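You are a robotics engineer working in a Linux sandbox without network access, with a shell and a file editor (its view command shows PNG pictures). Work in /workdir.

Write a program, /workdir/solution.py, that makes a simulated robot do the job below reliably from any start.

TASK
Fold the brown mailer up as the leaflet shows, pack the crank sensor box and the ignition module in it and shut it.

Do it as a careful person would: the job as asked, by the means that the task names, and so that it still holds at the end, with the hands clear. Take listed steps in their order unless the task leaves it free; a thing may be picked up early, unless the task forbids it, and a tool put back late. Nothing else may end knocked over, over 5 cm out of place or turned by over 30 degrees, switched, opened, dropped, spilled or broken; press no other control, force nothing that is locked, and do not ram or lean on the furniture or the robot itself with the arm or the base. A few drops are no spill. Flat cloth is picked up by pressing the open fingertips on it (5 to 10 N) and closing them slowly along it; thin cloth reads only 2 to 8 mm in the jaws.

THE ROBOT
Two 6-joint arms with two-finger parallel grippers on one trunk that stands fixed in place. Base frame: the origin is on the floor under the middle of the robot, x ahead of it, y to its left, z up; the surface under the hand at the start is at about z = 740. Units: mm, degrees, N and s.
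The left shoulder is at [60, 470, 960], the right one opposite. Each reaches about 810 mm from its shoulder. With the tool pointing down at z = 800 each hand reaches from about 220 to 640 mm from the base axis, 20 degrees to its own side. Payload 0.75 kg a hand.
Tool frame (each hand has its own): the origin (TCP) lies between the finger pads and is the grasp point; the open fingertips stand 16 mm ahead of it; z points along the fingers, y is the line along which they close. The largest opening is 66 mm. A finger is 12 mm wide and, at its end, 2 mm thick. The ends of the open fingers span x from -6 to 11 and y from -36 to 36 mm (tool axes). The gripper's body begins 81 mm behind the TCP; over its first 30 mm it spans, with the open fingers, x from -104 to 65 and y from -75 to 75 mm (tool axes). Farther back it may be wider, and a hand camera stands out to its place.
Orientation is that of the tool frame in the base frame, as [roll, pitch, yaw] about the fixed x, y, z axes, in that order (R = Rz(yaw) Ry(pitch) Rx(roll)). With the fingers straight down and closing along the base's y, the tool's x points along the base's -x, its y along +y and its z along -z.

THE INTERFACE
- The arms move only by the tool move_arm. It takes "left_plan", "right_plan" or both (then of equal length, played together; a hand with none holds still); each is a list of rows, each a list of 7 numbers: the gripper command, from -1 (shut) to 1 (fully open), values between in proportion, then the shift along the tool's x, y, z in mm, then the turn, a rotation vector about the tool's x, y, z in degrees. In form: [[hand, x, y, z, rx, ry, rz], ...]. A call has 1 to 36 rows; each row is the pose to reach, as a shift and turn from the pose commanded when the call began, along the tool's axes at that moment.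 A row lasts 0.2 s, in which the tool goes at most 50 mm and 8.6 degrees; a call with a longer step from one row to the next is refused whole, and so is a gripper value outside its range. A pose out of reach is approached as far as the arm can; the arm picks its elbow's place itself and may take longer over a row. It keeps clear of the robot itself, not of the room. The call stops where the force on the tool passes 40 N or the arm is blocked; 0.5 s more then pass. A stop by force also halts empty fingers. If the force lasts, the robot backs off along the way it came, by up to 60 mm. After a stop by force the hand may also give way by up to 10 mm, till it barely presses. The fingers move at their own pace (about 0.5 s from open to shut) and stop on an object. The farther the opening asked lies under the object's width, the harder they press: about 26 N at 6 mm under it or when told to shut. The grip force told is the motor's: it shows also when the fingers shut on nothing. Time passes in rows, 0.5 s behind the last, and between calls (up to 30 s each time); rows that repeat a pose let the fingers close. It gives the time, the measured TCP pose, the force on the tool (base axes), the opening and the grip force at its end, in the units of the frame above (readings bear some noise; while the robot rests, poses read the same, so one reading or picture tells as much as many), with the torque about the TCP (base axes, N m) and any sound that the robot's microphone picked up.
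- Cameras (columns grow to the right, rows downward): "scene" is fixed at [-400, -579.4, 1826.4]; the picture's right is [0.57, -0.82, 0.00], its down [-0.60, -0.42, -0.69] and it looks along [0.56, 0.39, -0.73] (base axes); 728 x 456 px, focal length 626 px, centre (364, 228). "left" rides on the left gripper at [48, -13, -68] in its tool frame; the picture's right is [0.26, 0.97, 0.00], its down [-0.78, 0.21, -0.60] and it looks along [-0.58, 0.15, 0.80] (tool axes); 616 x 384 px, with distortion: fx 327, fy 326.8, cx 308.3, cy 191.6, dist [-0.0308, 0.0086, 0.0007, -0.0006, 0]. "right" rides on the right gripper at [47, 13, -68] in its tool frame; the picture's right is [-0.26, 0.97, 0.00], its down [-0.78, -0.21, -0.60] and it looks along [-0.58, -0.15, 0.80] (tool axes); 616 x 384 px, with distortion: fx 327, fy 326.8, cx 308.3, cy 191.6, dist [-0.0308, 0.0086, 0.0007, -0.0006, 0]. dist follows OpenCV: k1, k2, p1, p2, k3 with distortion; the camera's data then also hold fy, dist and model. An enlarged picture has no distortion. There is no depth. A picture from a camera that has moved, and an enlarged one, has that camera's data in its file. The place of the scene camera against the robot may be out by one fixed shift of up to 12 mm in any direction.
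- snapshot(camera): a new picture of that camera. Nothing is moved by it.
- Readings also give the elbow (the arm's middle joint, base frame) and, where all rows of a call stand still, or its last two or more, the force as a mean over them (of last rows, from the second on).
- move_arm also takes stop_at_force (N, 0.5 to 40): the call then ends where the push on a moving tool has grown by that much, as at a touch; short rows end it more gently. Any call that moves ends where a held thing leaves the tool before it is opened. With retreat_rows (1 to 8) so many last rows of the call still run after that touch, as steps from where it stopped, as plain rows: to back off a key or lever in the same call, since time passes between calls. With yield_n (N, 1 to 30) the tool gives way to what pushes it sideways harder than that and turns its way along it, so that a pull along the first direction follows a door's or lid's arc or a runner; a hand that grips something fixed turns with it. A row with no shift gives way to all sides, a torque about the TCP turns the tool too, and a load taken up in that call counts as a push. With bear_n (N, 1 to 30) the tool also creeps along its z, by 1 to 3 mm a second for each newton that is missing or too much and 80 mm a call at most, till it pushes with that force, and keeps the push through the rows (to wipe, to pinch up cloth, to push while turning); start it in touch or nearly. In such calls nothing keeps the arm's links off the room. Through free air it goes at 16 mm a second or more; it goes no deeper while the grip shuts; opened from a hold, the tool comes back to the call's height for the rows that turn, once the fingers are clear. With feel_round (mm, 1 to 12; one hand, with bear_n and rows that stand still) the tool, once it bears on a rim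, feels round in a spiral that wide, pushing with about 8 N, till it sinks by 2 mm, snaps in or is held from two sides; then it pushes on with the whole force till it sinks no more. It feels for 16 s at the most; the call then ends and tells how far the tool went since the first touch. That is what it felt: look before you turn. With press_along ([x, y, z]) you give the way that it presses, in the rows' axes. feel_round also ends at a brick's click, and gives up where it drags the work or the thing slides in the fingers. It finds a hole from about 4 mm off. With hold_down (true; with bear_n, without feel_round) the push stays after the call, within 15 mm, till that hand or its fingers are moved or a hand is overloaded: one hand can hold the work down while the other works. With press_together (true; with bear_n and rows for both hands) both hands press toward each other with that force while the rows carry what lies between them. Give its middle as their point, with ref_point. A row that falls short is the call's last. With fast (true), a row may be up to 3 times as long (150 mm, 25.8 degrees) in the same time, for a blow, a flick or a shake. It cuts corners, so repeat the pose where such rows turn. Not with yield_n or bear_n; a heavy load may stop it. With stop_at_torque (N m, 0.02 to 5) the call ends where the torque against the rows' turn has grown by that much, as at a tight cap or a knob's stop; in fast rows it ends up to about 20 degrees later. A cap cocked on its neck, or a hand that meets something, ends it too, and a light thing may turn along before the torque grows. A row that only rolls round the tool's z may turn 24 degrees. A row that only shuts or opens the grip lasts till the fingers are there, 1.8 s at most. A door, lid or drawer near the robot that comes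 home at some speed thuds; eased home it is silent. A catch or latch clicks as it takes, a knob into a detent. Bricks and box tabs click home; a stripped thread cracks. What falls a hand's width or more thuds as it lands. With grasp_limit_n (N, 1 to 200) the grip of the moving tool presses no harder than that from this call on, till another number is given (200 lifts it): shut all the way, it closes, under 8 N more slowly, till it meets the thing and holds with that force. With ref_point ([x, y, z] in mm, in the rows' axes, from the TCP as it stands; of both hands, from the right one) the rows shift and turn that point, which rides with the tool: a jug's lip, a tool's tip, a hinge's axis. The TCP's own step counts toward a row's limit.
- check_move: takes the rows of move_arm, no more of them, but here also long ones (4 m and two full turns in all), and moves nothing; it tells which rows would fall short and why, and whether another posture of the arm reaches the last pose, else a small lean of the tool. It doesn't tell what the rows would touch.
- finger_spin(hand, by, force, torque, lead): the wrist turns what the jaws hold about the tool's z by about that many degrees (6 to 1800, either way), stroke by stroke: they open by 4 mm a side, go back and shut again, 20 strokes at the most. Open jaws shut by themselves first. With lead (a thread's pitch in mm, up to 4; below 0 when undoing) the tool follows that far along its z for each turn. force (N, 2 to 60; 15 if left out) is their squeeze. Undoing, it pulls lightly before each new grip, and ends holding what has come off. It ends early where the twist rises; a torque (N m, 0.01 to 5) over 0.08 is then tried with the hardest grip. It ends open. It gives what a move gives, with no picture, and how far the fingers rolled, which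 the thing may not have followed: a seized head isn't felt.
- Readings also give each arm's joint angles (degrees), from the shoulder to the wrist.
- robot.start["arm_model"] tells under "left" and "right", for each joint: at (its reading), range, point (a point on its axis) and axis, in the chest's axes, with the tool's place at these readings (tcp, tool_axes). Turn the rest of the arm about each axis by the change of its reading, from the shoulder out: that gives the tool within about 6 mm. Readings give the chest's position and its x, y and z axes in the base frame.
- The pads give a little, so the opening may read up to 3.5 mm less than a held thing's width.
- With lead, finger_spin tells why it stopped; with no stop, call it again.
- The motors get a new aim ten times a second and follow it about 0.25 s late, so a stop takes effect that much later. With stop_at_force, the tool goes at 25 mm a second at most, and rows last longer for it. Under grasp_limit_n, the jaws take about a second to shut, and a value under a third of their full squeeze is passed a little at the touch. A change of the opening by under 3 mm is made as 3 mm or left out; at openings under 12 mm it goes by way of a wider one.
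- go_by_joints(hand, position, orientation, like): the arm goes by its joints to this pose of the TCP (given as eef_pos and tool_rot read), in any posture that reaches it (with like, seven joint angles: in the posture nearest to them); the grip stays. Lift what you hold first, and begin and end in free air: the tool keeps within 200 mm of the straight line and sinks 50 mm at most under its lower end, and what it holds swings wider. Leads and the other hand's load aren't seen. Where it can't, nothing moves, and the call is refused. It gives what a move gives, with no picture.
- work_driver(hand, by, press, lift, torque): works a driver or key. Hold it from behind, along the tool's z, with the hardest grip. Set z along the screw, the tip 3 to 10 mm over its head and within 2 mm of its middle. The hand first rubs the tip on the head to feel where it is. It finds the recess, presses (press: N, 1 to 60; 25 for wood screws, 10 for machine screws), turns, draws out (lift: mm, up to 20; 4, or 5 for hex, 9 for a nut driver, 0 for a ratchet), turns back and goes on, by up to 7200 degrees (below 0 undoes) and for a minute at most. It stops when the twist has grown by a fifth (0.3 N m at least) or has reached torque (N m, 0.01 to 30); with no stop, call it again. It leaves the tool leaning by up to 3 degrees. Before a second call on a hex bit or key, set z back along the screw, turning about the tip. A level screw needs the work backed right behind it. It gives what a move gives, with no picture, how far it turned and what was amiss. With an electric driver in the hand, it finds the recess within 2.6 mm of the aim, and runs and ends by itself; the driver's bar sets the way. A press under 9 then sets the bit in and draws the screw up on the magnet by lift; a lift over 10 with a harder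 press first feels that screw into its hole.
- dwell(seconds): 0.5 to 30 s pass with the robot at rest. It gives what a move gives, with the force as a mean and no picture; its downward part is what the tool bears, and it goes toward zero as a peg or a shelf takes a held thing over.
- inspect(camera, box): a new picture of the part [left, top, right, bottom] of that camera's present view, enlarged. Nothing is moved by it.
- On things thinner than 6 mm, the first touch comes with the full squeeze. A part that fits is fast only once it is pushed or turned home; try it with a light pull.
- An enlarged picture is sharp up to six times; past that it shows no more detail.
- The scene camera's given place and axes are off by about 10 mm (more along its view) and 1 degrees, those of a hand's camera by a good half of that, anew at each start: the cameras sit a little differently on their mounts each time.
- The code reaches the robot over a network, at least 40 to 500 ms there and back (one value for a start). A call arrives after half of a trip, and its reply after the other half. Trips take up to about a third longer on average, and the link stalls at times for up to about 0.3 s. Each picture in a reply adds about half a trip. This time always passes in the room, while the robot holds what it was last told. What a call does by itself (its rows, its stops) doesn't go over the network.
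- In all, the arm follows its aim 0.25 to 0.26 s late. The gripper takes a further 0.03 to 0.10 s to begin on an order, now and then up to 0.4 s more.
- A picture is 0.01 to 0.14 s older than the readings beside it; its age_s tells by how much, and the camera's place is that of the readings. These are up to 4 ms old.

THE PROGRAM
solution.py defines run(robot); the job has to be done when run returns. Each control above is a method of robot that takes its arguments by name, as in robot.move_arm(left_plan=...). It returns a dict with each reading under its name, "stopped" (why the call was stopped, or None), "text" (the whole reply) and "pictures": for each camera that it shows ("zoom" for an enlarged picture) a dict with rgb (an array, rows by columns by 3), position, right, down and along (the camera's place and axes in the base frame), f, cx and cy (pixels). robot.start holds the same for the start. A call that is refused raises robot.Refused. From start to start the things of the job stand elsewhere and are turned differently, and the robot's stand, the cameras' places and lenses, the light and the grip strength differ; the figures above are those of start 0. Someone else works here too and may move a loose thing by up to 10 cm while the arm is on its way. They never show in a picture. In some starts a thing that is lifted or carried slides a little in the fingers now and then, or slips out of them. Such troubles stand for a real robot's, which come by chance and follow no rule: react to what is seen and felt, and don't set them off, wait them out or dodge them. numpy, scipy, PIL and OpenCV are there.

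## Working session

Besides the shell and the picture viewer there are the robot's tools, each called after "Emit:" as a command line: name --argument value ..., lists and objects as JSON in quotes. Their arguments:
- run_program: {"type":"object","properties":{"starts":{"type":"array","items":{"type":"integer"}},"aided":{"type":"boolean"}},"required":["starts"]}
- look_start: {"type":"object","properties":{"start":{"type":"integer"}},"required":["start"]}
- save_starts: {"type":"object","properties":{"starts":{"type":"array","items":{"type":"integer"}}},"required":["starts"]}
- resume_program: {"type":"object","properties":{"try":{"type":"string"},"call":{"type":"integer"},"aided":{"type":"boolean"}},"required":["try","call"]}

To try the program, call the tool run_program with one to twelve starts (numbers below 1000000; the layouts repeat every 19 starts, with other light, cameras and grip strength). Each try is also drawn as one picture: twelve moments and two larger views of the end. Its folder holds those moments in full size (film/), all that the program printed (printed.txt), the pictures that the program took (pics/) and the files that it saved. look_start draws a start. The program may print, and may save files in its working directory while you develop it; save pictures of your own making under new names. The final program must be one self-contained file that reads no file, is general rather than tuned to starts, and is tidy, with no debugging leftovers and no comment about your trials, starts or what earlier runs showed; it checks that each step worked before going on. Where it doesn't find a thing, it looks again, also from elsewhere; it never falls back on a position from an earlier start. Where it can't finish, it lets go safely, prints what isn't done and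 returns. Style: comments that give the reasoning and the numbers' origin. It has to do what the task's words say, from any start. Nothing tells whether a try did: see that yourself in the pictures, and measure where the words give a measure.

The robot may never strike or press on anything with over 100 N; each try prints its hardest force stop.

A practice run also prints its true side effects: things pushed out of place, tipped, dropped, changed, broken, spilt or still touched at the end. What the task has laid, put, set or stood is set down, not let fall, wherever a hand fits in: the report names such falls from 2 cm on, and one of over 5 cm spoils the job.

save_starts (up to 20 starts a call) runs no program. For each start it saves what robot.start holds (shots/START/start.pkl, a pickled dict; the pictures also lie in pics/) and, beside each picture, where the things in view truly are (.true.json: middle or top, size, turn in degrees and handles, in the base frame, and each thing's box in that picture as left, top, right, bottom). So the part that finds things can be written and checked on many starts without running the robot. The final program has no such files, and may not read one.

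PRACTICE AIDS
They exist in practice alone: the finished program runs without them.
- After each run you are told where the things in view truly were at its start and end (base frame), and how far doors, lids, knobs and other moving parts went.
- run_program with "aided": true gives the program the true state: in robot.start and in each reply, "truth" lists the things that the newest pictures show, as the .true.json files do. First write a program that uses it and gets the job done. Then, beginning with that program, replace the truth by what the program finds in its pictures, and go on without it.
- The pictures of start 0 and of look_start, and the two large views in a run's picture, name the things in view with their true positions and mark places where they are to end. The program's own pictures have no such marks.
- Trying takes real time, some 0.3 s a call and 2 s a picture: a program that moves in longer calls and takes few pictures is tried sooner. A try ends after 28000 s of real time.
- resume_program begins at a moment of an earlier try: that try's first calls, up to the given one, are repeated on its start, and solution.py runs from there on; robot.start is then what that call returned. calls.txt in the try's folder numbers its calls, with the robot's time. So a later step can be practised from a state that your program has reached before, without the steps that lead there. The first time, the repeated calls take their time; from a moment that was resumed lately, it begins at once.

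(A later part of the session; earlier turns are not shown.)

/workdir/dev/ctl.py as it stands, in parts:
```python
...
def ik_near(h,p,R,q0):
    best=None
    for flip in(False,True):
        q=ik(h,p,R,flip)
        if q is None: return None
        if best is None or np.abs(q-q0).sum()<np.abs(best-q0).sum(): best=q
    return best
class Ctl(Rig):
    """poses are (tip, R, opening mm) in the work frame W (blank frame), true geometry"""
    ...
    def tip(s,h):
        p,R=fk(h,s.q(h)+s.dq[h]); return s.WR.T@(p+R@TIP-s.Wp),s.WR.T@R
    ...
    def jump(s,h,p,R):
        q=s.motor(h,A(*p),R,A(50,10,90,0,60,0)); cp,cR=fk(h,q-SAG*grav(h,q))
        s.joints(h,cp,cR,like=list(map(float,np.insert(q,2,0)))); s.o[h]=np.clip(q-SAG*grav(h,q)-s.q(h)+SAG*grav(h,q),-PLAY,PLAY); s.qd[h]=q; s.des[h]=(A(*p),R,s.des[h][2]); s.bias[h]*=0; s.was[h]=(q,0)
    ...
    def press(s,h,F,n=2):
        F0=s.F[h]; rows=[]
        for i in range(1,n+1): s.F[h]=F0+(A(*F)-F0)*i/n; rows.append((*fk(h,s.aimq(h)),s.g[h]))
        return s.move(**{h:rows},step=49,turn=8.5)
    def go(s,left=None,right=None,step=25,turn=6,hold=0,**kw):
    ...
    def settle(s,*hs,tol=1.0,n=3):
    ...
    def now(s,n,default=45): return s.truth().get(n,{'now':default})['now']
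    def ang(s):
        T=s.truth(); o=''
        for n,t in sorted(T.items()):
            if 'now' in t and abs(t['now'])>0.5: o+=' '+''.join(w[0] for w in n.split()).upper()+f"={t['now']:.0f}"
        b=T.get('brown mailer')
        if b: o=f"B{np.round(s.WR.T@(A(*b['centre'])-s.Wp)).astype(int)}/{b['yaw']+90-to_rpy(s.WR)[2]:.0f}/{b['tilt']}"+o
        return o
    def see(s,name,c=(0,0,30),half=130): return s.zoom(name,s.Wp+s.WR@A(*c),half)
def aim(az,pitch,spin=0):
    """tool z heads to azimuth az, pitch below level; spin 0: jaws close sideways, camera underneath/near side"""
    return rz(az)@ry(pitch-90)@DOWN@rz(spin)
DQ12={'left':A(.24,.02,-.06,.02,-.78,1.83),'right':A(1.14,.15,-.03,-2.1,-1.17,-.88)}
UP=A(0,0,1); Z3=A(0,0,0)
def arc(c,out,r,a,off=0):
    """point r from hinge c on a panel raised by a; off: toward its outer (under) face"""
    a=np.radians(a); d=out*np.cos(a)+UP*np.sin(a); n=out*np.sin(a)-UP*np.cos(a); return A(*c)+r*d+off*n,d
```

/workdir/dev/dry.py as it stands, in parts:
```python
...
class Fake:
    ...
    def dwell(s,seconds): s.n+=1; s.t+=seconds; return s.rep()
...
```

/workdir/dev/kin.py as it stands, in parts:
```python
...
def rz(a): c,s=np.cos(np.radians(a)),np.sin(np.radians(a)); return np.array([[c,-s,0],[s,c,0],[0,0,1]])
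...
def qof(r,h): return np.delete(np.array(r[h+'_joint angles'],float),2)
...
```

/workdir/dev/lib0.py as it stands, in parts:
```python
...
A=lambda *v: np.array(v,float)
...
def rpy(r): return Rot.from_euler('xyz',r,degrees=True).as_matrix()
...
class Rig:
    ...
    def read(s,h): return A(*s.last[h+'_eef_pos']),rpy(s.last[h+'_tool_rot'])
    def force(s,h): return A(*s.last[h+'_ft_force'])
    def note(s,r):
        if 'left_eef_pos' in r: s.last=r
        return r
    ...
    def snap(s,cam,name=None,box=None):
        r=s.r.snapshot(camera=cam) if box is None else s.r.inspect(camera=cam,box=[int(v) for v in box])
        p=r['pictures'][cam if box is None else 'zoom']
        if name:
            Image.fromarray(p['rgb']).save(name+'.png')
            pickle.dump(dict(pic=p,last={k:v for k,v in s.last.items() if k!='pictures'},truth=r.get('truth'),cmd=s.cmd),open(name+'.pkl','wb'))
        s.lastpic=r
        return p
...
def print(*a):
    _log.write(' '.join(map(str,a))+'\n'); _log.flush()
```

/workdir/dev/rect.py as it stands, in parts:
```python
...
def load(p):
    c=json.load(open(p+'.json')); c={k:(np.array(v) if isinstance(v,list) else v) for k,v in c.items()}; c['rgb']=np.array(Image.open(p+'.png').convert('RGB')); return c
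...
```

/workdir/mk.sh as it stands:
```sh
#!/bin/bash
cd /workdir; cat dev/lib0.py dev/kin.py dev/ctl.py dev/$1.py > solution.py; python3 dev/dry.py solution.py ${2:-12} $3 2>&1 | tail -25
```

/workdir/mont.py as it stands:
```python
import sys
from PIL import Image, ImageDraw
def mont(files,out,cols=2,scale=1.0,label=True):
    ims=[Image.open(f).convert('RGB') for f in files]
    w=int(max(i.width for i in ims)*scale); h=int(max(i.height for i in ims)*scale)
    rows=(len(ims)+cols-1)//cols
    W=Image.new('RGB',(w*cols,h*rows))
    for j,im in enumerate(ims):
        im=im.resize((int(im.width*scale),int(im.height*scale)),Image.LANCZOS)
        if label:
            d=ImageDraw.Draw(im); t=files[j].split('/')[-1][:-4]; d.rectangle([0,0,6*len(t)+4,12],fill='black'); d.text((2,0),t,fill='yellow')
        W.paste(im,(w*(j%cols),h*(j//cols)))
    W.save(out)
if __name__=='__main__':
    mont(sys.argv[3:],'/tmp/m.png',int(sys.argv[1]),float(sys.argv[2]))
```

Emit:
run_program --starts '[12]' --aided true

```text
start 12: the program ran to its end; ended at 121 s after 58 calls; force stops 0; side effects: pk box is still touched; pk box back is still touched; picture: runs/014_start12/film.png
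truly, at the start (base frame, mm): brown mailer middle [349.0, -58.0, 741.0], turned -87.0 degrees; crank sensor box middle [336.0, -364.0, 749.0], turned 153.0 degrees; brown mailer inside top [353.0, -57.0, 743.0], turned -87.0 degrees; ignition module middle [399.0, 300.0, 748.0], turned -128.0 degrees; brown mailer left wall top middle [340.0, 102.0, 742.0], turned to -0.0 degrees (shut 90.0, open 0.0); brown mailer left outer wall middle [342.0, 67.0, 742.0], turned to -0.0 degrees (shut 90.0, open 0.0); brown mailer left inner wall middle [338.0, 136.0, 742.0], turned to -0.0 degrees (shut 90.0, open 0.0); brown mailer left front ear middle [259.0, 51.0, 742.0], turned to -0.0 degrees (shut 90.0, open 0.0); brown mailer left back ear middle [427.0, 60.0, 741.0], turned to 0.0 degrees (shut 90.0, open 0.0); brown mailer front wall middle [264.0, -62.0, 741.0], turned to 0.0 degrees (shut 90.0, open 0.0); brown mailer back wall middle [434.0, -53.0, 741.0], turned to -0.0 degrees (shut 90.0, open 0.0); brown mailer left lid wing middle [513.0, 57.0, 741.0], turned to 0.0 degrees (shut 90.0, open 0.0); brown mailer right inner wall middle [359.0, -252.0, 741.0], turned to -0.0 degrees (shut 90.0, open 0.0); brown mailer right wall top middle [358.0, -217.0, 741.0], turned to -0.0 degrees (shut 90.0, open 0.0); brown mailer right outer wall middle [356.0, -183.0, 741.0], turned to -0.0 degrees (shut 90.0, open 0.0); brown mailer right front ear middle [271.0, -176.0, 741.0], turned to -0.0 degrees (shut 90.0, open 0.0)
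truly, at the end (base frame, mm): brown mailer middle [349.0, -57.0, 741.0], turned -87.0 degrees; crank sensor box middle [336.0, -364.0, 749.0], turned 153.0 degrees; brown mailer inside top [353.0, -57.0, 743.0], turned -87.0 degrees; ignition module middle [399.0, 300.0, 748.0], turned -128.0 degrees; brown mailer right back ear middle [440.0, -165.0, 743.0], turned to 3.8 degrees (shut 90.0, open 0.0); brown mailer left back ear middle [426.0, 62.0, 742.0], turned to 0.0 degrees (shut 90.0, open 0.0); brown mailer left outer wall middle [342.0, 68.0, 742.0], turned to 0.0 degrees (shut 90.0, open 0.0); brown mailer right wall top middle [359.0, -216.0, 742.0], turned to 0.0 degrees (shut 90.0, open 0.0); brown mailer right outer wall middle [357.0, -182.0, 742.0], turned to -0.0 degrees (shut 90.0, open 0.0); brown mailer back wall middle [435.0, -52.0, 741.0], turned to -0.0 degrees (shut 90.0, open 0.0); brown mailer right inner wall middle [361.0, -251.0, 742.0], turned to -0.0 degrees (shut 90.0, open 0.0); brown mailer right lid wing middle [525.0, -152.0, 742.0], turned to 0.0 degrees (shut 90.0, open 0.0); brown mailer left wall top middle [340.0, 103.0, 742.0], turned to -0.0 degrees (shut 90.0, open 0.0); brown mailer left lid wing middle [512.0, 58.0, 742.0], turned to 0.0 degrees (shut 90.0, open 0.0); brown mailer left inner wall middle [338.0, 137.0, 742.0], turned to -0.0 degrees (shut 90.0, open 0.0); brown mailer lid middle [518.0, -47.0, 741.0], turned to 0.0 degrees (shut 90.0, open 0.0)
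truly, parts that move: brown mailer left wall top turns from 90 (shut) to 0 (open) degrees: -0 at the start, -0 to -0 on the way, -0 at the end; brown mailer left outer wall turns from 90 (shut) to 0 (open) degrees: -0 at the start, -0 to -0 on the way, 0 at the end; brown mailer left inner wall turns from 90 (shut) to 0 (open) degrees: -0 at the start, -0 to -0 on the way, -0 at the end; brown mailer left front ear turns from 90 (shut) to 0 (open) degrees: -0 at the start, -0 to -0 on the way, 0 at the end; brown mailer left back ear turns from 90 (shut) to 0 (open) degrees: 0 at the start, 0 to 0 on the way, 0 at the end; brown mailer front wall turns from 90 (shut) to 0 (open) degrees: 0 at the start, 0 to 0 on the way, 0 at the end; brown mailer back wall turns from 90 (shut) to 0 (open) degrees: -0 at the start, -0 to -0 on the way, -0 at the end; brown mailer left lid wing turns from 90 (shut) to 0 (open) degrees: 0 at the start, 0 to 0 on the way, 0 at the end
```

```bash
cd /workdir; cd $(ls -d runs/* | tail -1); cat log.txt
```

```text
hold      t=13 | L [55.8 73.8  5.3] e=[ 0.8 -1.2  0.3] F=[ 3. -3. 19.] w=66 | R [  78.7 -150.9  152.7] e=[-1.3 -0.9  2.7] F=[-3. -0. -0.] w=66 B[0 0 1]/-0/0
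72 6
  edge   r=47.7 a=-1.6 x=-0.4 z=0.2 F=[-1.1 -5.8  2. ] ang=-0.0
  noFz   r=47.6 a=-1.2 x=-0.2 z=0.5 F=[-2.4 -6.9 -2.6] ang=0.4
  a5.0   r=47.7 a=1.2 x=0.1 z=2.5 F=[ 2.  -4.6 -3. ] ang=2.7
  a12.0  r=47.5 a=7.6 x=-0.1 z=7.8 F=[ 1.3 -3.2 -2.6] ang=8.7
  a24.0  r=37.5 a=25.0 x=-7.5 z=17.4 F=[-0.3  0.2 -2.2] ang=0.0
  free   r=60.9 a=22.1 x=-0.5 z=24.4 F=[ 3.4  2.2 -1. ] ang=0.0
80 6
  edge   r=47.6 a=-1.6 x=-1.6 z=0.1 F=[-5.6 -7.   2.7] ang=-0.0
  noFz   r=47.4 a=-0.9 x=-1.5 z=0.7 F=[-0.5 -6.  -1.6] ang=0.7
  a5.0   r=47.4 a=0.7 x=-1.1 z=2.1 F=[-0.  -4.4 -2.3] ang=2.3
  a12.0  r=47.6 a=6.8 x=-1.0 z=7.1 F=[ 0.4 -4.1 -2.4] ang=8.3
  a24.0  r=47.6 a=18.4 x=-1.1 z=16.5 F=[ 0.7 -3.2 -2.7] ang=19.1
  a39    r=40.9 a=39.1 x=-5.3 z=27.3 F=[-0.2  1.  -2.5] ang=4.2
  a63    r=43.6 a=60.2 x=-4.7 z=39.4 F=[-2.8 -2.8  0.5] ang=4.2
  free   r=61.1 a=61.2 x=-0.9 z=55.1 F=[ 3.5  4.3 -1.6] ang=4.2
wait      t=60 | R [ 79.1 -86.3  61.3] e=[-0.9 -1.7 -0.6] F=[ 2.  1. -1.] w=66 B[0 1 2]/-0/0 RBE=4
to60      t=64 | R [  78.5 -114.2   35.8] e=[-1.5 -1.7 -1.1] F=[-0. -0. -2.] w=0 B[0 1 1]/-0/0 RBE=4
back      t=67 | R [  80.7 -131.5   11.7] e=[ 0.7 -0.6  1.3] F=[ 0. -1.  2.] w=0 B[0 1 1]/-0/0 RBE=4
wait      t=72 | R [  80.7 -131.5   11.5] e=[ 0.7 -0.6  1.1] F=[0. 1. 2.] w=0 B[0 1 1]/-0/0 RBE=4
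to90      t=76 | R [ 79.2 -92.6  43.4] e=[-0.8 -0.8 -0.1] F=[-3. -1.  2.] w=0 B[0 1 1]/-0/0 RBE=4
back      t=79 | R [  80.  -131.6   11.6] e=[-0.  -0.7  1.2] F=[1. 0. 1.] w=0 B[0 1 1]/-0/0 RBE=4
wait      t=85 | R [  80.1 -131.6   11.6] e=[ 0.1 -0.7  1.2] F=[1. 0. 1.] w=0 B[0 1 1]/-0/0 RBE=4
to120     t=88 | R [ 79.5 -71.   39.9] e=[-0.5 -0.5  1. ] F=[-3. -1.  1.] w=0 B[0 1 1]/-0/0 RBE=4
back      t=91 | R [  80.3 -131.3   11.2] e=[ 0.3 -0.5  0.8] F=[1. 1. 2.] w=0 B[0 1 1]/-0/0 RBE=4
wait      t=97 | R [  80.3 -131.2   11.1] e=[ 0.3 -0.3  0.7] F=[ 1. -0.  1.] w=0 B[0 1 1]/-0/0 RBE=4
to150     t=101 | R [ 79.6 -55.4  26. ] e=[-0.4 -1.   1.8] F=[-3. -2.  1.] w=0 B[0 1 1]/-0/0 RBE=4
back      t=103 | R [  79.8 -131.8   11.9] e=[-0.2 -1.   1.5] F=[1. 1. 1.] w=0 B[0 1 1]/-0/0 RBE=4
wait      t=109 | R [  79.7 -131.8   11.1] e=[-0.3 -1.   0.7] F=[0. 1. 1.] w=0 B[0 1 1]/-0/0 RBE=4
to175     t=113 | R [ 79.9 -49.6   7.6] e=[-0.1 -1.4  0.5] F=[-2. -2.  2.] w=0 B[0 1 1]/-0/0 RBE=4
back      t=116 | R [  80.2 -131.1   11.5] e=[ 0.2 -0.2  1.1] F=[2. 0. 2.] w=0 B[0 1 1]/-0/0 RBE=4
wait      t=121 | R [  80.2 -131.    11.4] e=[ 0.2 -0.1  1. ] F=[ 0. -1.  1.] w=0 B[0 1 1]/-0/0 RBE=4
```

```bash
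cd /workdir
cat > dev/e8.py <<'EOF'
def edge_fold(G,h,name,c,out,r,R,top,push,low,w=66):
    c=A(*c)-low; along=np.cross(UP,out)
    def st(t):
        p=G.tip(h)[0]-c; F=G.WR.T@G.force(h); a=np.arctan2(p[2],p@out); print(f"  {t:6s} r={np.hypot(p@out,p[2]):.1f} a={np.degrees(a):.1f} ang={G.now(name)} x={p@along:.1f} Fr={F@out*np.cos(a)+F[2]*np.sin(a):.1f} Fl={F@along:.1f}",G.ang().split()[0])
    G.go(**{h:(c+out*(r+9)+UP*25,R,w,Z3)}); G.go(**{h:(c+out*(r+9)+UP*8,)}); G.settle(h)
    G.go(**{h:[(c+out*(r+7)+UP*-1,),(None,None,None,-3*UP)]},step=3)
    G.go(**{h:[(c+out*(r-1)+UP*-1,),(None,None,None,-out*push-4*UP)]},step=2); st('edge')
    for seg in(np.arange(0,12.1,1),np.arange(14,31,2),np.arange(33,61,3),np.arange(64,93,4),np.arange(96,top+1,4)):
        W=[]
        for a in seg:
            p,d=arc(c,out,r-1.5,a,1); W.append((p,None,None,-d*push))
        G.go(**{h:W}); st(f'a{a}')
        if G.now(name)<a-25: break
    p,d=arc(c,out,r-1.5,a-22,1); G.go(**{h:(p,None,None,-d*3)},step=5); st('back')
    G.go(**{h:(p+d*15,None,None,Z3)},step=5); st('free')
    G.note(G.r.dwell(seconds=10)); st('wait')
def run(robot):
    G=Ctl(robot,DQ12,(349,-57.7,740),rz(3.05)); h='right'; H=(h,); name='right back ear'
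    G.jump('left',(30,500,250),aim(0,90,0)); G.jump('right',(30,-300,250),aim(0,90,0)); G.snap('scene')
    G.jump('left',(30,60,150),aim(-90,80,0)); G.jump('right',(80,-150,150),aim(90,72,90))
    G.go(left=((55,75,12),aim(-90,60,0),66)); G.settle('left'); G.go(left=((55,75,5),),step=5); G.press('left',(0,0,-25)); G.st('hold')
    R=aim(90,82,90); edge_fold(G,h,name,(80,-89.8,1.5),A(0,-1,0),49.2,R,120,12,-R[:,1]*np.sign(R[2,1])*33.5)
    G.go(right=((60,-130,120),)); G.see('ear')
    G.press('left',(0,0,0)); G.go(left=((55,75,30),)); G.go(left=((40,40,12),aim(-90,55,0),66)); G.settle('left'); G.go(left=((40,40,5),),step=5); G.press('left',(0,0,-25)); G.st('hold')
    R=aim(180,90,0); G.jump('right',(-125,-25,100),R)
    edge_fold(G,h,'front wall',(-54,-20,1.5),A(-1,0,0),63,R,112,12,R[:,0]*5)
    G.go(right=((-100,-130,150),)); G.see('front')
EOF
./mk.sh e8
```

```text
!! call 28: right stand [186.9 -47.3 834.5]
!! call 29: right stand [186.9 -47.3 817.5]
!! call 30: right stand [186.9 -47.4 815. ]
!! call 35: right stand [188.  -47.6 818.7]
!! call 37: right stand [187.  -41.1 836.5]
dry ok 38 calls 80 s
```

Emit:
run_program --starts '[12]' --aided true

```text
start 12: the program ran to its end; ended at 83 s after 44 calls; force stops 0; side effects: pk box is still touched; pk box back is still touched; picture: runs/015_start12/film.png
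truly, at the start (base frame, mm): brown mailer middle [349.0, -58.0, 741.0], turned -87.0 degrees; crank sensor box middle [336.0, -364.0, 749.0], turned 153.0 degrees; brown mailer inside top [353.0, -57.0, 743.0], turned -87.0 degrees; ignition module middle [399.0, 300.0, 748.0], turned -128.0 degrees; brown mailer left wall top middle [340.0, 102.0, 742.0], turned to -0.0 degrees (shut 90.0, open 0.0); brown mailer left outer wall middle [342.0, 67.0, 742.0], turned to -0.0 degrees (shut 90.0, open 0.0); brown mailer left inner wall middle [338.0, 136.0, 742.0], turned to -0.0 degrees (shut 90.0, open 0.0); brown mailer left front ear middle [259.0, 51.0, 742.0], turned to -0.0 degrees (shut 90.0, open 0.0); brown mailer left back ear middle [427.0, 60.0, 741.0], turned to 0.0 degrees (shut 90.0, open 0.0); brown mailer front wall middle [264.0, -62.0, 741.0], turned to 0.0 degrees (shut 90.0, open 0.0); brown mailer back wall middle [434.0, -53.0, 741.0], turned to -0.0 degrees (shut 90.0, open 0.0); brown mailer left lid wing middle [513.0, 57.0, 741.0], turned to 0.0 degrees (shut 90.0, open 0.0); brown mailer right inner wall middle [359.0, -252.0, 741.0], turned to -0.0 degrees (shut 90.0, open 0.0); brown mailer right wall top middle [358.0, -217.0, 741.0], turned to -0.0 degrees (shut 90.0, open 0.0); brown mailer right outer wall middle [356.0, -183.0, 741.0], turned to -0.0 degrees (shut 90.0, open 0.0); brown mailer right front ear middle [271.0, -176.0, 741.0], turned to -0.0 degrees (shut 90.0, open 0.0)
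truly, at the end (base frame, mm): brown mailer middle [352.0, -55.0, 741.0], turned -85.0 degrees; crank sensor box middle [336.0, -364.0, 749.0], turned 153.0 degrees; ignition module middle [399.0, 300.0, 748.0], turned -128.0 degrees; brown mailer back wall middle [437.0, -48.0, 741.0], turned to -0.0 degrees (shut 90.0, open 0.0); brown mailer left back ear middle [427.0, 65.0, 742.0], turned to 0.0 degrees (shut 90.0, open 0.0); brown mailer left outer wall middle [342.0, 69.0, 742.0], turned to 0.0 degrees (shut 90.0, open 0.0); brown mailer left wall top middle [339.0, 104.0, 742.0], turned to -0.0 degrees (shut 90.0, open 0.0); brown mailer front wall middle [267.0, -62.0, 742.0], turned to 0.9 degrees (shut 90.0, open 0.0); brown mailer lid middle [521.0, -42.0, 742.0], turned to 0.0 degrees (shut 90.0, open 0.0); brown mailer left front ear middle [259.0, 51.0, 742.0], turned to 0.0 degrees (shut 90.0, open 0.0); brown mailer left lid wing middle [513.0, 63.0, 742.0], turned to 0.0 degrees (shut 90.0, open 0.0); brown mailer left inner wall middle [336.0, 138.0, 742.0], turned to -0.0 degrees (shut 90.0, open 0.0); brown mailer right back ear middle [445.0, -159.0, 752.0], turned to 27.4 degrees (shut 90.0, open 0.0); brown mailer right front ear middle [277.0, -176.0, 742.0], turned to 0.0 degrees (shut 90.0, open 0.0); brown mailer right outer wall middle [362.0, -180.0, 742.0], turned to 0.0 degrees (shut 90.0, open 0.0); brown mailer right lid wing middle [530.0, -146.0, 742.0], turned to 0.0 degrees (shut 90.0, open 0.0)
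truly, parts that move: brown mailer left wall top turns from 90 (shut) to 0 (open) degrees: -0 at the start, -0 to -0 on the way, -0 at the end; brown mailer left outer wall turns from 90 (shut) to 0 (open) degrees: -0 at the start, -0 to 0.1 on the way, 0 at the end; brown mailer left inner wall turns from 90 (shut) to 0 (open) degrees: -0 at the start, -0 to -0 on the way, -0 at the end; brown mailer left front ear turns from 90 (shut) to 0 (open) degrees: -0 at the start, -0 to -0 on the way, 0 at the end; brown mailer left back ear turns from 90 (shut) to 0 (open) degrees: 0 at the start, 0 to 0 on the way, 0 at the end; brown mailer front wall turns from 90 (shut) to 0 (open) degrees: 0 at the start, 0 to 0.9 on the way, 0.9 at the end; brown mailer back wall turns from 90 (shut) to 0 (open) degrees: -0 at the start, -0 to -0 on the way, -0 at the end; brown mailer left lid wing turns from 90 (shut) to 0 (open) degrees: 0 at the start, 0 to 0 on the way, 0 at the end
```

```bash
cd /workdir; cd $(ls -d runs/* | tail -1); cat log.txt; python3 ../../mont.py 2 0.8 ear.png front.png
```

```text
hold      t=11 | L [56.4 74.3  5.4] e=[ 1.4 -0.7  0.4] F=[ 5. -7. 18.] w=66 | R [  79.7 -150.8  153.9] e=[-0.3 -0.8  3.9] F=[-2. -1.  1.] w=66 B[0 0 1]/-0/0
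  edge   r=47.4 a=-0.8 ang=0.1 x=-0.6 Fr=12.1 Fl=-3.3 B[0
  a12.0  r=47.2 a=6.2 ang=6.7 x=-0.3 Fr=9.0 Fl=1.1 B[0
  a30    r=47.1 a=22.2 ang=22.0 x=-0.3 Fr=7.1 Fl=0.6 B[0
  a60    r=47.4 a=43.1 ang=42.3 x=-0.2 Fr=10.5 Fl=-3.8 B[0
  a92    r=45.6 a=56.3 ang=54.3 x=2.5 Fr=20.2 Fl=-10.9 B[1
  back   r=47.2 a=62.7 ang=59.8 x=1.8 Fr=2.3 Fl=2.8 B[1
  free   r=59.7 a=67.9 ang=27.4 x=-0.5 Fr=-1.7 Fl=3.5 B[1
  wait   r=59.7 a=67.7 ang=27.4 x=-0.6 Fr=-3.1 Fl=3.2 B[1
hold      t=50 | L [40.6 37.8  5.7] e=[ 0.6 -2.2  0.7] F=[ 4. -7. 22.] w=66 | R [  59.7 -129.7  117.4] e=[-0.3  0.3 -2.6] F=[ 4.  3. -1.] w=66 B[1 2 1]/1/0 RBE=27
  edge   r=60.5 a=-0.5 ang=0.1 x=-1.2 Fr=10.3 Fl=3.3 B[2
  a12.0  r=38.8 a=16.2 ang=0.9 x=5.8 Fr=-0.2 Fl=0.8 B[3
  a30    r=44.3 a=35.8 ang=0.9 x=6.2 Fr=-1.4 Fl=-0.2 B[3
  back   r=55.0 a=8.4 ang=0.9 x=-0.2 Fr=-0.7 Fl=0.3 B[3
  free   r=77.1 a=6.0 ang=0.9 x=-0.3 Fr=-2.3 Fl=-3.2 B[3
  wait   r=77.2 a=6.0 ang=0.9 x=-0.3 Fr=-1.6 Fl=-2.9 B[3
```

```bash
cd /workdir; cat > dev/mv.py <<'EOF'
import sys,os,pickle,glob,numpy as np
d=sorted(glob.glob('/workdir/runs/*'))[-1] if len(sys.argv)<4 else glob.glob('/workdir/runs/'+sys.argv[3]+'*')[0]
os.chdir('/tmp'); exec(open('/workdir/dev/lib0.py').read().split('_log=')[0]); exec(open('/workdir/dev/kin.py').read()); exec(open('/workdir/dev/ctl.py').read())
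L=pickle.load(open(d+'/moves.pkl','rb'))
for i,(cmd,r) in enumerate(L):
    if int(sys.argv[1])<=r['time']<=int(sys.argv[2]):
        for h,(p,R) in cmd.items():
            q=ik_near(h,A(*r[h+'_eef_pos']),rpy(r[h+'_tool_rot']),qof(r,h)); qc=ik_near(h,p,R,q)
            print(i,round(r['time'],1),h[0],'cmd-act',p-r[h+'_eef_pos'],'dq',qc-q,'F',r[h+'_ft_force'],'T',r[h+'_ft_torque'],r[h+'_gripper_width'],r['stopped'] or '')
EOF
python3 dev/mv.py 17 36; ls runs/015_start12/film; python3 mont.py 2 1 runs/015_start12/film/0[3456]*
```

```text
8 18.0 r cmd-act [-5.3 30.1 15.4] dq [ 2.7 -1.  -1.4  2.  -0.7  0.1] F [-2.6, -12.3, 0.8] T [-0.27, 0.01, 0.17] 66.0 
9 21.2 r cmd-act [-4.5 31.3 25.3] dq [ 2.9 -2.2 -1.3  1.3 -0.2  0.5] F [1.6, -9.2, -2.0] T [-0.17, -0.09, 0.14] 66.0 
10 23.7 r cmd-act [-5.9 28.6 22.1] dq [ 2.7 -1.8 -1.3  1.  -0.   0.4] F [1.0, -8.2, -1.5] T [-0.14, -0.06, 0.13] 66.0 
11 26.3 r cmd-act [-7.7 23.4  8.2] dq [ 2.4 -0.3 -1.1  0.9 -0.5  0.3] F [-3.3, -9.9, 5.0] T [-0.27, -0.04, -0.04] 66.0 
12 28.5 r cmd-act [-5.7 24.6  3.9] dq [ 2.3  0.2 -1.1  1.  -1.7  0.1] F [-10.1, -15.3, 14.5] T [-0.65, 0.06, -0.1] 66.0 
13 30.0 r cmd-act [ 0.8  7.7 15.3] dq [ 0.4 -1.7  0.   0.7 -0.3 -0.7] F [2.9, -0.9, 2.0] T [-0.23, 0.03, 0.01] 66.0 
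14 31.4 r cmd-act [ 4.9  1.6 18.5] dq [-0.2 -2.2  0.1 -0.1 -0.1 -0.1] F [3.3, 3.1, -0.6] T [0.01, -0.04, -0.04] 66.0 
00_0s.png
01_3s.png
02_9s.png
03_21s.png
04_26s.png
05_31s.png
06_42s.png
07_48s.png
08_54s.png
09_67s.png
10_81s.png
11_83s.png
```

View /tmp/m.png

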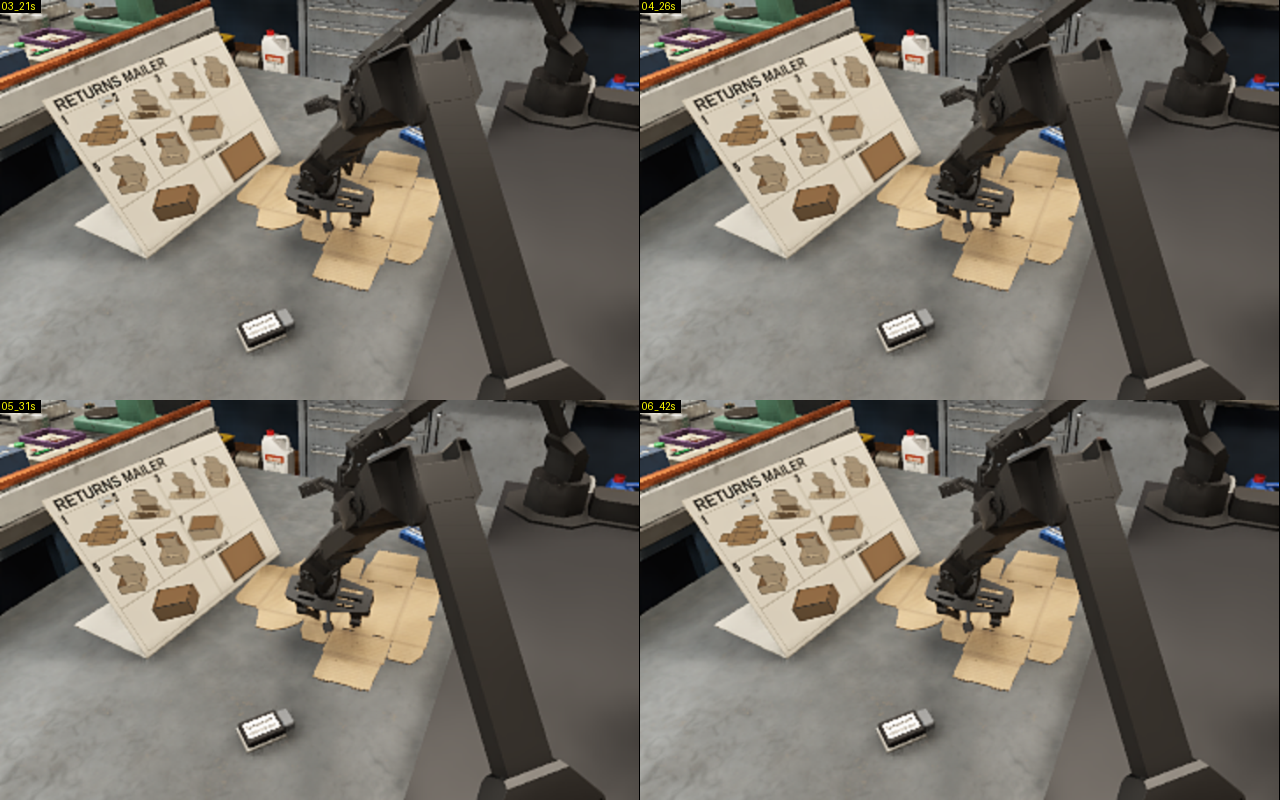

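```bash
cd /workdir
cat > dev/e9.py <<'EOF'
def edge_fold(G,h,name,c,out,r,R,top,push,w=66):
    low=R[:,1]*np.sign(R[:,1]@out)*(w/2+.5); c=A(*c)-low; along=np.cross(UP,out)
    def st(t):
        p=G.tip(h)[0]-c; F=G.WR.T@G.force(h); a=np.arctan2(p[2],p@out); print(f"  {t:6s} r={np.hypot(p@out,p[2]):.1f} a={np.degrees(a):.1f} ang={G.now(name)} x={p@along:.1f} Fr={F@out*np.cos(a)+F[2]*np.sin(a):.1f} Fl={F@along:.1f}",G.ang().split()[0])
    G.go(**{h:(c+out*(r+9)+UP*25,R,w,Z3)}); G.go(**{h:(c+out*(r+9)+UP*8,)}); G.settle(h)
    G.go(**{h:[(c+out*(r+7)+UP*-1,),(None,None,None,-3*UP)]},step=3)
    G.go(**{h:[(c+out*(r-1)+UP*-1,),(None,None,None,-out*push-4*UP)]},step=2); st('edge')
    for seg in(np.arange(0,12.1,1),np.arange(14,31,2),np.arange(33,top+1,3)):
        W=[]
        for a in seg:
            p,d=arc(c,out,r-1.5,a,1); W.append((p,None,None,-d*np.interp(a,[20,60],[push,7])))
        G.go(**{h:W}); st(f'a{a}')
        if G.now(name)<a-25: break
    G.go(**{h:(p,None,None,-d*3)},step=5); st('slack')
    G.go(**{h:(p+d*15,None,None,Z3)},step=5); st('free')
def face_fold(G,h,name,c,out,r,R,tops,rr):
    low=R[:,1]*np.sign(R[:,1]@out)*33.5; c=A(*c)-low
    a0=G.now(name); G.go(**{h:[(arc(c,out,r+15,a0)[0],R),(arc(c,out,r+10,max(6,a0-18))[0],),(arc(c,out,rr,max(8,a0-18))[0],)]})
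    for top in tops:
        a0=G.now(name)
        G.go(**{h:[(arc(c,out,rr,a,2)[0],) for a in np.linspace(a0,top,10)]},hold=2); got=G.now(name)
        G.go(**{h:[(arc(c,out,rr,a,2)[0],) for a in np.linspace(top,max(top-65,12),8)]}); print(name,'to',top,'got',got,'rest',G.now(name),G.ang())
def run(robot):
    G=Ctl(robot,DQ12,(349,-57.7,740),rz(3.05)); h='right'; H=(h,); name='right back ear'
    G.jump('left',(30,500,250),aim(0,90,0)); G.jump('right',(30,-300,250),aim(0,90,0)); G.snap('scene')
    G.jump('left',(30,60,150),aim(-90,80,0)); G.jump('right',(80,-150,150),aim(90,72,90))
    G.go(left=((55,75,12),aim(-90,60,0),66)); G.settle('left'); G.go(left=((55,75,5),),step=5); G.press('left',(0,0,-25)); G.st('hold')
    edge_fold(G,h,name,(80,-89.8,1.5),A(0,-1,0),49.2,aim(90,82,90),51,12)
    face_fold(G,h,name,(80,-89.8,1.5),A(0,-1,0),49.2,aim(90,55,90),(70,90,110,130,150,170),40)
    G.note(robot.dwell(seconds=20)); G.st('wait',H)
    G.go(right=((60,-130,120),))
    G.press('left',(0,0,0)); G.go(left=((55,75,30),)); G.go(left=((40,40,12),aim(-90,50,0),66)); G.settle('left'); G.go(left=((40,40,5),),step=5); G.press('left',(0,0,-28)); G.st('hold')
    R=aim(0,88,90); G.jump('right',(-95,-25,100),R)
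    edge_fold(G,h,'front wall',(-54,-25,1.5),A(-1,0,0),63,R,66,12)
    if G.now('front wall')>10: face_fold(G,h,'front wall',(-54,-35,1.5),A(-1,0,0),63,aim(0,80,90),(70,90,110,130),50)
EOF
./mk.sh e9
```

```text
!! call 37: left body at table 732.4777952119761
!! call 38: left body at table 732.4777952119761
!! call 39: left body at table 732.4777952119761
!! call 40: left body at table 732.4777952119761
!! call 41: left body at table 732.4777952119761
!! call 41: right stand [ 182.1 -113.2  838. ]
!! call 42: left body at table 732.4777952119761
!! call 42: right stand [ 184.2 -114.1  833.9]
!! call 43: left body at table 732.4777952119761
!! call 44: left body at table 732.4777952119761
!! call 45: left body at table 732.4777952119761
!! call 46: left body at table 732.4777952119761
dry ok 46 calls 109 s
```

Emit:
run_program --starts '[12]' --aided true

```text
start 12: the program ran to its end; ended at 110 s after 53 calls; force stops 0; side effects: pk box is still touched; pk box back is still touched; picture: runs/016_start12/film.png
truly, at the start (base frame, mm): brown mailer middle [349.0, -58.0, 741.0], turned -87.0 degrees; crank sensor box middle [336.0, -364.0, 749.0], turned 153.0 degrees; brown mailer inside top [353.0, -57.0, 743.0], turned -87.0 degrees; ignition module middle [399.0, 300.0, 748.0], turned -128.0 degrees; brown mailer left wall top middle [340.0, 102.0, 742.0], turned to -0.0 degrees (shut 90.0, open 0.0); brown mailer left outer wall middle [342.0, 67.0, 742.0], turned to -0.0 degrees (shut 90.0, open 0.0); brown mailer left inner wall middle [338.0, 136.0, 742.0], turned to -0.0 degrees (shut 90.0, open 0.0); brown mailer left front ear middle [259.0, 51.0, 742.0], turned to -0.0 degrees (shut 90.0, open 0.0); brown mailer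 left back ear middle [427.0, 60.0, 741.0], turned to 0.0 degrees (shut 90.0, open 0.0); brown mailer front wall middle [264.0, -62.0, 741.0], turned to 0.0 degrees (shut 90.0, open 0.0); brown mailer back wall middle [434.0, -53.0, 741.0], turned to -0.0 degrees (shut 90.0, open 0.0); brown mailer left lid wing middle [513.0, 57.0, 741.0], turned to 0.0 degrees (shut 90.0, open 0.0); brown mailer right inner wall middle [359.0, -252.0, 741.0], turned to -0.0 degrees (shut 90.0, open 0.0); brown mailer right wall top middle [358.0, -217.0, 741.0], turned to -0.0 degrees (shut 90.0, open 0.0); brown mailer right outer wall middle [356.0, -183.0, 741.0], turned to -0.0 degrees (shut 90.0, open 0.0); brown mailer right front ear middle [271.0, -176.0, 741.0], turned to -0.0 degrees (shut 90.0, open 0.0)
truly, at the end (base frame, mm): brown mailer middle [350.0, -57.0, 741.0], turned -86.0 degrees; crank sensor box middle [336.0, -364.0, 749.0], turned 153.0 degrees; ignition module middle [399.0, 300.0, 748.0], turned -128.0 degrees; brown mailer front wall middle [265.0, -63.0, 742.0], turned to -0.0 degrees (shut 90.0, open 0.0); brown mailer back wall middle [436.0, -52.0, 741.0], turned to -0.0 degrees (shut 90.0, open 0.0); brown mailer left back ear middle [427.0, 61.0, 742.0], turned to 0.1 degrees (shut 90.0, open 0.0); brown mailer left outer wall middle [343.0, 67.0, 742.0], turned to 0.0 degrees (shut 90.0, open 0.0); brown mailer right front ear middle [274.0, -176.0, 742.0], turned to 0.0 degrees (shut 90.0, open 0.0); brown mailer left wall top middle [341.0, 102.0, 742.0], turned to -0.0 degrees (shut 90.0, open 0.0); brown mailer lid middle [520.0, -47.0, 742.0], turned to 0.1 degrees (shut 90.0, open 0.0); brown mailer left front ear middle [260.0, 51.0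, 742.0], turned to 0.0 degrees (shut 90.0, open 0.0); brown mailer right outer wall middle [358.0, -182.0, 742.0], turned to 0.0 degrees (shut 90.0, open 0.0); brown mailer left lid wing middle [513.0, 58.0, 742.0], turned to 0.0 degrees (shut 90.0, open 0.0); brown mailer right back ear middle [440.0, -142.0, 765.0], turned to 89.3 degrees (shut 90.0, open 0.0); brown mailer left inner wall middle [339.0, 136.0, 742.0], turned to -0.0 degrees (shut 90.0, open 0.0); brown mailer right wall top middle [360.0, -217.0, 742.0], turned to -0.0 degrees (shut 90.0, open 0.0)
truly, parts that move: brown mailer left wall top turns from 90 (shut) to 0 (open) degrees: -0 at the start, -0 to -0 on the way, -0 at the end; brown mailer left outer wall turns from 90 (shut) to 0 (open) degrees: -0 at the start, -0 to -0 on the way, 0 at the end; brown mailer left inner wall turns from 90 (shut) to 0 (open) degrees: -0 at the start, -0 to -0 on the way, -0 at the end; brown mailer left front ear turns from 90 (shut) to 0 (open) degrees: -0 at the start, -0 to -0 on the way, 0 at the end; brown mailer left back ear turns from 90 (shut) to 0 (open) degrees: 0 at the start, 0 to 0.1 on the way, 0.1 at the end; brown mailer front wall turns from 90 (shut) to 0 (open) degrees: 0 at the start, 0 to 6 on the way, -0 at the end; brown mailer back wall turns from 90 (shut) to 0 (open) degrees: -0 at the start, -0 to -0 on the way, -0 at the end; brown mailer left lid wing turns from 90 (shut) to 0 (open) degrees: 0 at the start, 0 to 0 on the way, 0 at the end
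```

```bash
cd /workdir; cd $(ls -d runs/* | tail -1); cat log.txt
```

```text
hold      t=11 | L [55.7 75.2  5.5] e=[0.7 0.2 0.5] F=[ 2. -2. 24.] w=66 | R [  78.9 -151.6  152.5] e=[-1.1 -1.6  2.5] F=[-3. -1.  0.] w=66 B[0 0 2]/-0/0
  edge   r=47.9 a=-1.8 ang=-0.0 x=-0.8 Fr=13.0 Fl=-1.1 B[0
  a12.0  r=48.0 a=4.2 ang=5.4 x=-0.5 Fr=9.7 Fl=1.6 B[0
  a30    r=47.9 a=20.4 ang=21.0 x=-0.3 Fr=7.9 Fl=1.2 B[0
  a51    r=48.0 a=38.4 ang=38.6 x=-0.8 Fr=5.4 Fl=-2.3 B[0
  slack  r=46.9 a=43.1 ang=14.8 x=0.4 Fr=-2.1 Fl=0.1 B[0
  free   r=61.0 a=48.0 ang=14.8 x=0.0 Fr=-3.2 Fl=3.7 B[0
right back ear to 70 got 64.2 rest 30.3 B[0 1 2]/-0/0 RBE=30
right back ear to 90 got 83.2 rest 41.5 B[0 1 2]/-0/0 RBE=42
right back ear to 110 got 104.1 rest 53.1 B[0 1 2]/-0/0 RBE=53
right back ear to 130 got 125.3 rest 64.9 B[0 1 2]/-0/0 RBE=65
right back ear to 150 got 146.2 rest 81.4 B[0 1 2]/-0/0 RBE=81
right back ear to 170 got 169.2 rest 103.9 B[0 1 2]/-0/0 RBE=104
wait      t=84 | R [ 79.6 -53.3  57.9] e=[-0.4  0.7 -2. ] F=[ 3.  2. -2.] w=66 B[0 1 2]/-0/0 RBE=103
hold      t=93 | L [41.  39.1  6. ] e=[ 1.  -0.9  1. ] F=[-1. -1. 30.] w=66 | R [  60.  -130.5  118.6] e=[ 0.  -0.5 -1.4] F=[ 4.  1. -1.] w=66 B[0 1 1]/-0/0 RBE=89
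  edge   r=60.9 a=0.2 ang=-0.0 x=0.5 Fr=11.3 Fl=2.9 B[1
  a12.0  r=60.5 a=6.4 ang=6.0 x=0.5 Fr=8.4 Fl=-0.3 B[1
  a30    r=46.3 a=35.1 ang=-0.0 x=8.0 Fr=-1.7 Fl=0.1 B[1
  slack  r=57.6 a=28.0 ang=-0.0 x=2.9 Fr=-1.5 Fl=-1.1 B[1
  free   r=75.7 a=28.3 ang=-0.0 x=-0.6 Fr=-3.4 Fl=-2.7 B[1
```

```bash
cd /workdir
python3 dev/mv.py 28 110 | cut -c1-150
```

```text
14 29.0 r cmd-act [ 4.7  1.7 17.4] dq [-0.1 -2.1  0.1 -0.2 -0.1 -0.1] F [3.6, 2.7, -2.1] T [0.03, 0.0, -0.06] 66.0 
15 31.1 r cmd-act [4.7 7.5 8.4] dq [ 0.6 -0.4 -1.1 -0.1 -0.   1. ] F [-2.5, -0.9, 1.0] T [-0.01, -0.01, 0.07] 66.0 
16 34.1 r cmd-act [ 5.8  7.9 21.2] dq [ 0.5 -2.  -0.8  0.2  0.   0.3] F [-1.3, -1.2, -3.4] T [0.03, -0.02, -0.01] 66.0 
17 36.4 r cmd-act [ 2.7 -0.5  4. ] dq [-0.1 -0.5  0.   0.  -0.2 -0.2] F [1.6, 0.4, 1.0] T [0.0, 0.05, -0.01] 66.0 
18 39.4 r cmd-act [3.7 7.7 9.5] dq [ 0.5 -0.4 -1.2 -0.1  0.1  0.7] F [-3.6, -3.5, 1.6] T [-0.02, 0.0, 0.08] 66.0 
19 41.6 r cmd-act [ 2.6 -1.2  3.4] dq [-0.3 -0.4  0.   0.2 -0.  -0.3] F [0.6, -0.4, 0.5] T [-0.05, 0.04, -0.03] 66.0 
20 44.7 r cmd-act [2.8 7.5 9.1] dq [ 0.6 -0.4 -1.2 -0.3  0.1  0.6] F [-1.7, -3.4, 2.0] T [-0.01, 0.04, 0.04] 66.0 
21 47.1 r cmd-act [ 1.5 -0.2  3.3] dq [-0.1 -0.4 -0.1 -0.   0.1  0. ] F [0.0, 0.7, 1.2] T [-0.01, -0.04, -0.04] 66.0 
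22 50.1 r cmd-act [1.9 7.3 9.8] dq [ 0.4 -0.6 -0.7  0.7  0.1 -0.1] F [-3.2, -2.0, 1.0] T [-0.01, 0.06, 0.06] 66.0 
23 52.4 r cmd-act [ 5.4 -0.8 17.4] dq [-0.4 -2.2  0.5  0.5 -0.2 -0.7] F [3.5, 1.5, -1.6] T [-0.04, 0.01, 0.01] 66.0 
24 55.4 r cmd-act [3.5 6.2 8.8] dq [ 0.2 -0.4 -0.7  1.  -0.1 -0.5] F [-2.5, -3.0, 1.5] T [-0.06, 0.0, 0.04] 66.0 
25 57.7 r cmd-act [ 5.6  1.4 18.6] dq [-0.3 -2.  -0.1  0.3  0.3 -0. ] F [4.2, 2.8, -1.5] T [-0.04, -0.02, -0.06] 66.0 
26 60.7 r cmd-act [3.6 6.3 9.5] dq [ 0.3 -0.5 -0.8  0.4  0.  -0.5] F [-2.7, -2.5, 2.2] T [-0.03, 0.05, -0.02] 66.0 
27 63.0 r cmd-act [ 4.9  0.5 17.9] dq [-0.3 -2.   0.   0.   0.3 -0.4] F [4.1, 1.5, -1.4] T [0.01, 0.04, -0.06] 66.0 
28 85.0 r cmd-act [ 1.7  0.3 14.1] dq [-0.1 -1.9  0.2  0.1  0.  -0.4] F [3.1, 1.5, -1.5] T [-0.02, 0.02, -0.05] 66.0 
29 86.1 l cmd-act [ 8.1 -5.7 19.6] dq [-0.2 -1.7 -0.4  0.6 -0.2 -0.5] F [-1.3, 0.2, -1.0] T [-0.02, -0.01, 0.0] 66.0 
30 86.9 l cmd-act [ 5.4 -3.  18.5] dq [-0.2 -1.9  0.   0.1 -0.   0.3] F [3.0, -2.8, -1.8] T [0.0, -0.02, -0.05] 66.0 
31 87.9 l cmd-act [ 1.2 -3.7  4.6] dq [ 0.1 -0.2 -0.3  1.  -0.2 -0.5] F [1.1, -1.1, 2.3] T [-0.03, 0.07, -0.01] 66.0 
32 89.0 l cmd-act [ 6.6 -3.7  9.2] dq [-0.2 -0.5 -0.7  0.5 -0.1 -0.3] F [-2.0, 0.7, 1.0] T [-0.02, 0.03, -0.04] 66.0 
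33 90.0 l cmd-act [ 9.1 -6.5 21.4] dq [-0.3 -1.6 -0.8  0.6 -0.  -0.4] F [-0.6, 1.5, -0.9] T [-0.03, 0.0, 0.03] 66.0 
34 91.0 l cmd-act [ 8.7 -7.1 22.9] dq [-0.2 -1.8 -0.7  0.9  0.1 -0.4] F [-0.4, 0.6, -1.4] T [0.01, 0.02, 0.01] 66.0 
35 92.1 l cmd-act [ 6.5 -2.9  7.3] dq [-0.2 -0.3 -0.6  0.7 -0.4 -0.7] F [-3.5, 3.2, 4.4] T [0.0, -0.01, 0.01] 66.0 
36 93.1 l cmd-act [-14.1  22.  -40.4] dq [-0.3  2.8  2.2 -1.4 -0.4 -0.5] F [-1.4, -1.3, 30.1] T [-0.19, -0.08, 0.14] 65.6 
37 97.2 r cmd-act [2.2 0.2 1.5] dq [-0.2 -0.3  0.1 -0.1 -0.3  0.4] F [0.3, 1.3, 0.7] T [0.01, 0.05, 0.06] 66.0 
38 98.1 r cmd-act [2.6 0.2 1.9] dq [-0.2 -0.3  0.1 -0.2 -0.3  0.4] F [0.5, 0.5, 0.9] T [0.0, -0.01, 0.01] 66.0 
39 99.1 r cmd-act [2.8 1.  2.9] dq [-0.2 -0.4 -0.  -0.1 -0.2  0.3] F [0.3, 0.2, 1.1] T [0.0, 0.02, 0.04] 66.0 
40 100.8 r cmd-act [ 3.6 -0.   0.2] dq [-0.4  0.1 -0.2 -0.1 -0.2 -0.5] F [-2.4, -3.2, 9.7] T [-0.12, -0.29, -0.14] 65.6 
41 102.4 r cmd-act [27.1  2.2 11.5] dq [-2.4 -0.8 -1.4 -1.6 -0.8  0.2] F [-11.1, -3.5, 2.7] T [0.0, 0.33, -0.06] 66.0 
42 105.7 r cmd-act [27.9  3.3 22.3] dq [-2.6 -2.1 -1.6 -1.2  0.2  0. ] F [-8.9, -0.2, -3.8] T [0.06, 0.08, -0.09] 66.0 
43 108.1 r cmd-act [ 7.   8.5 17.3] dq [-0.2 -1.7 -1.1  0.1  0.4 -0.4] F [0.7, -0.1, -2.0] T [0.02, -0.02, 0.0] 66.0 
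44 108.9 r cmd-act [ 2.8  7.5 15.2] dq [ 0.1 -1.8 -0.4  0.2 -0.  -0.3] F [0.9, 1.1, -1.5] T [0.04, -0.05, 0.04] 66.0 
```

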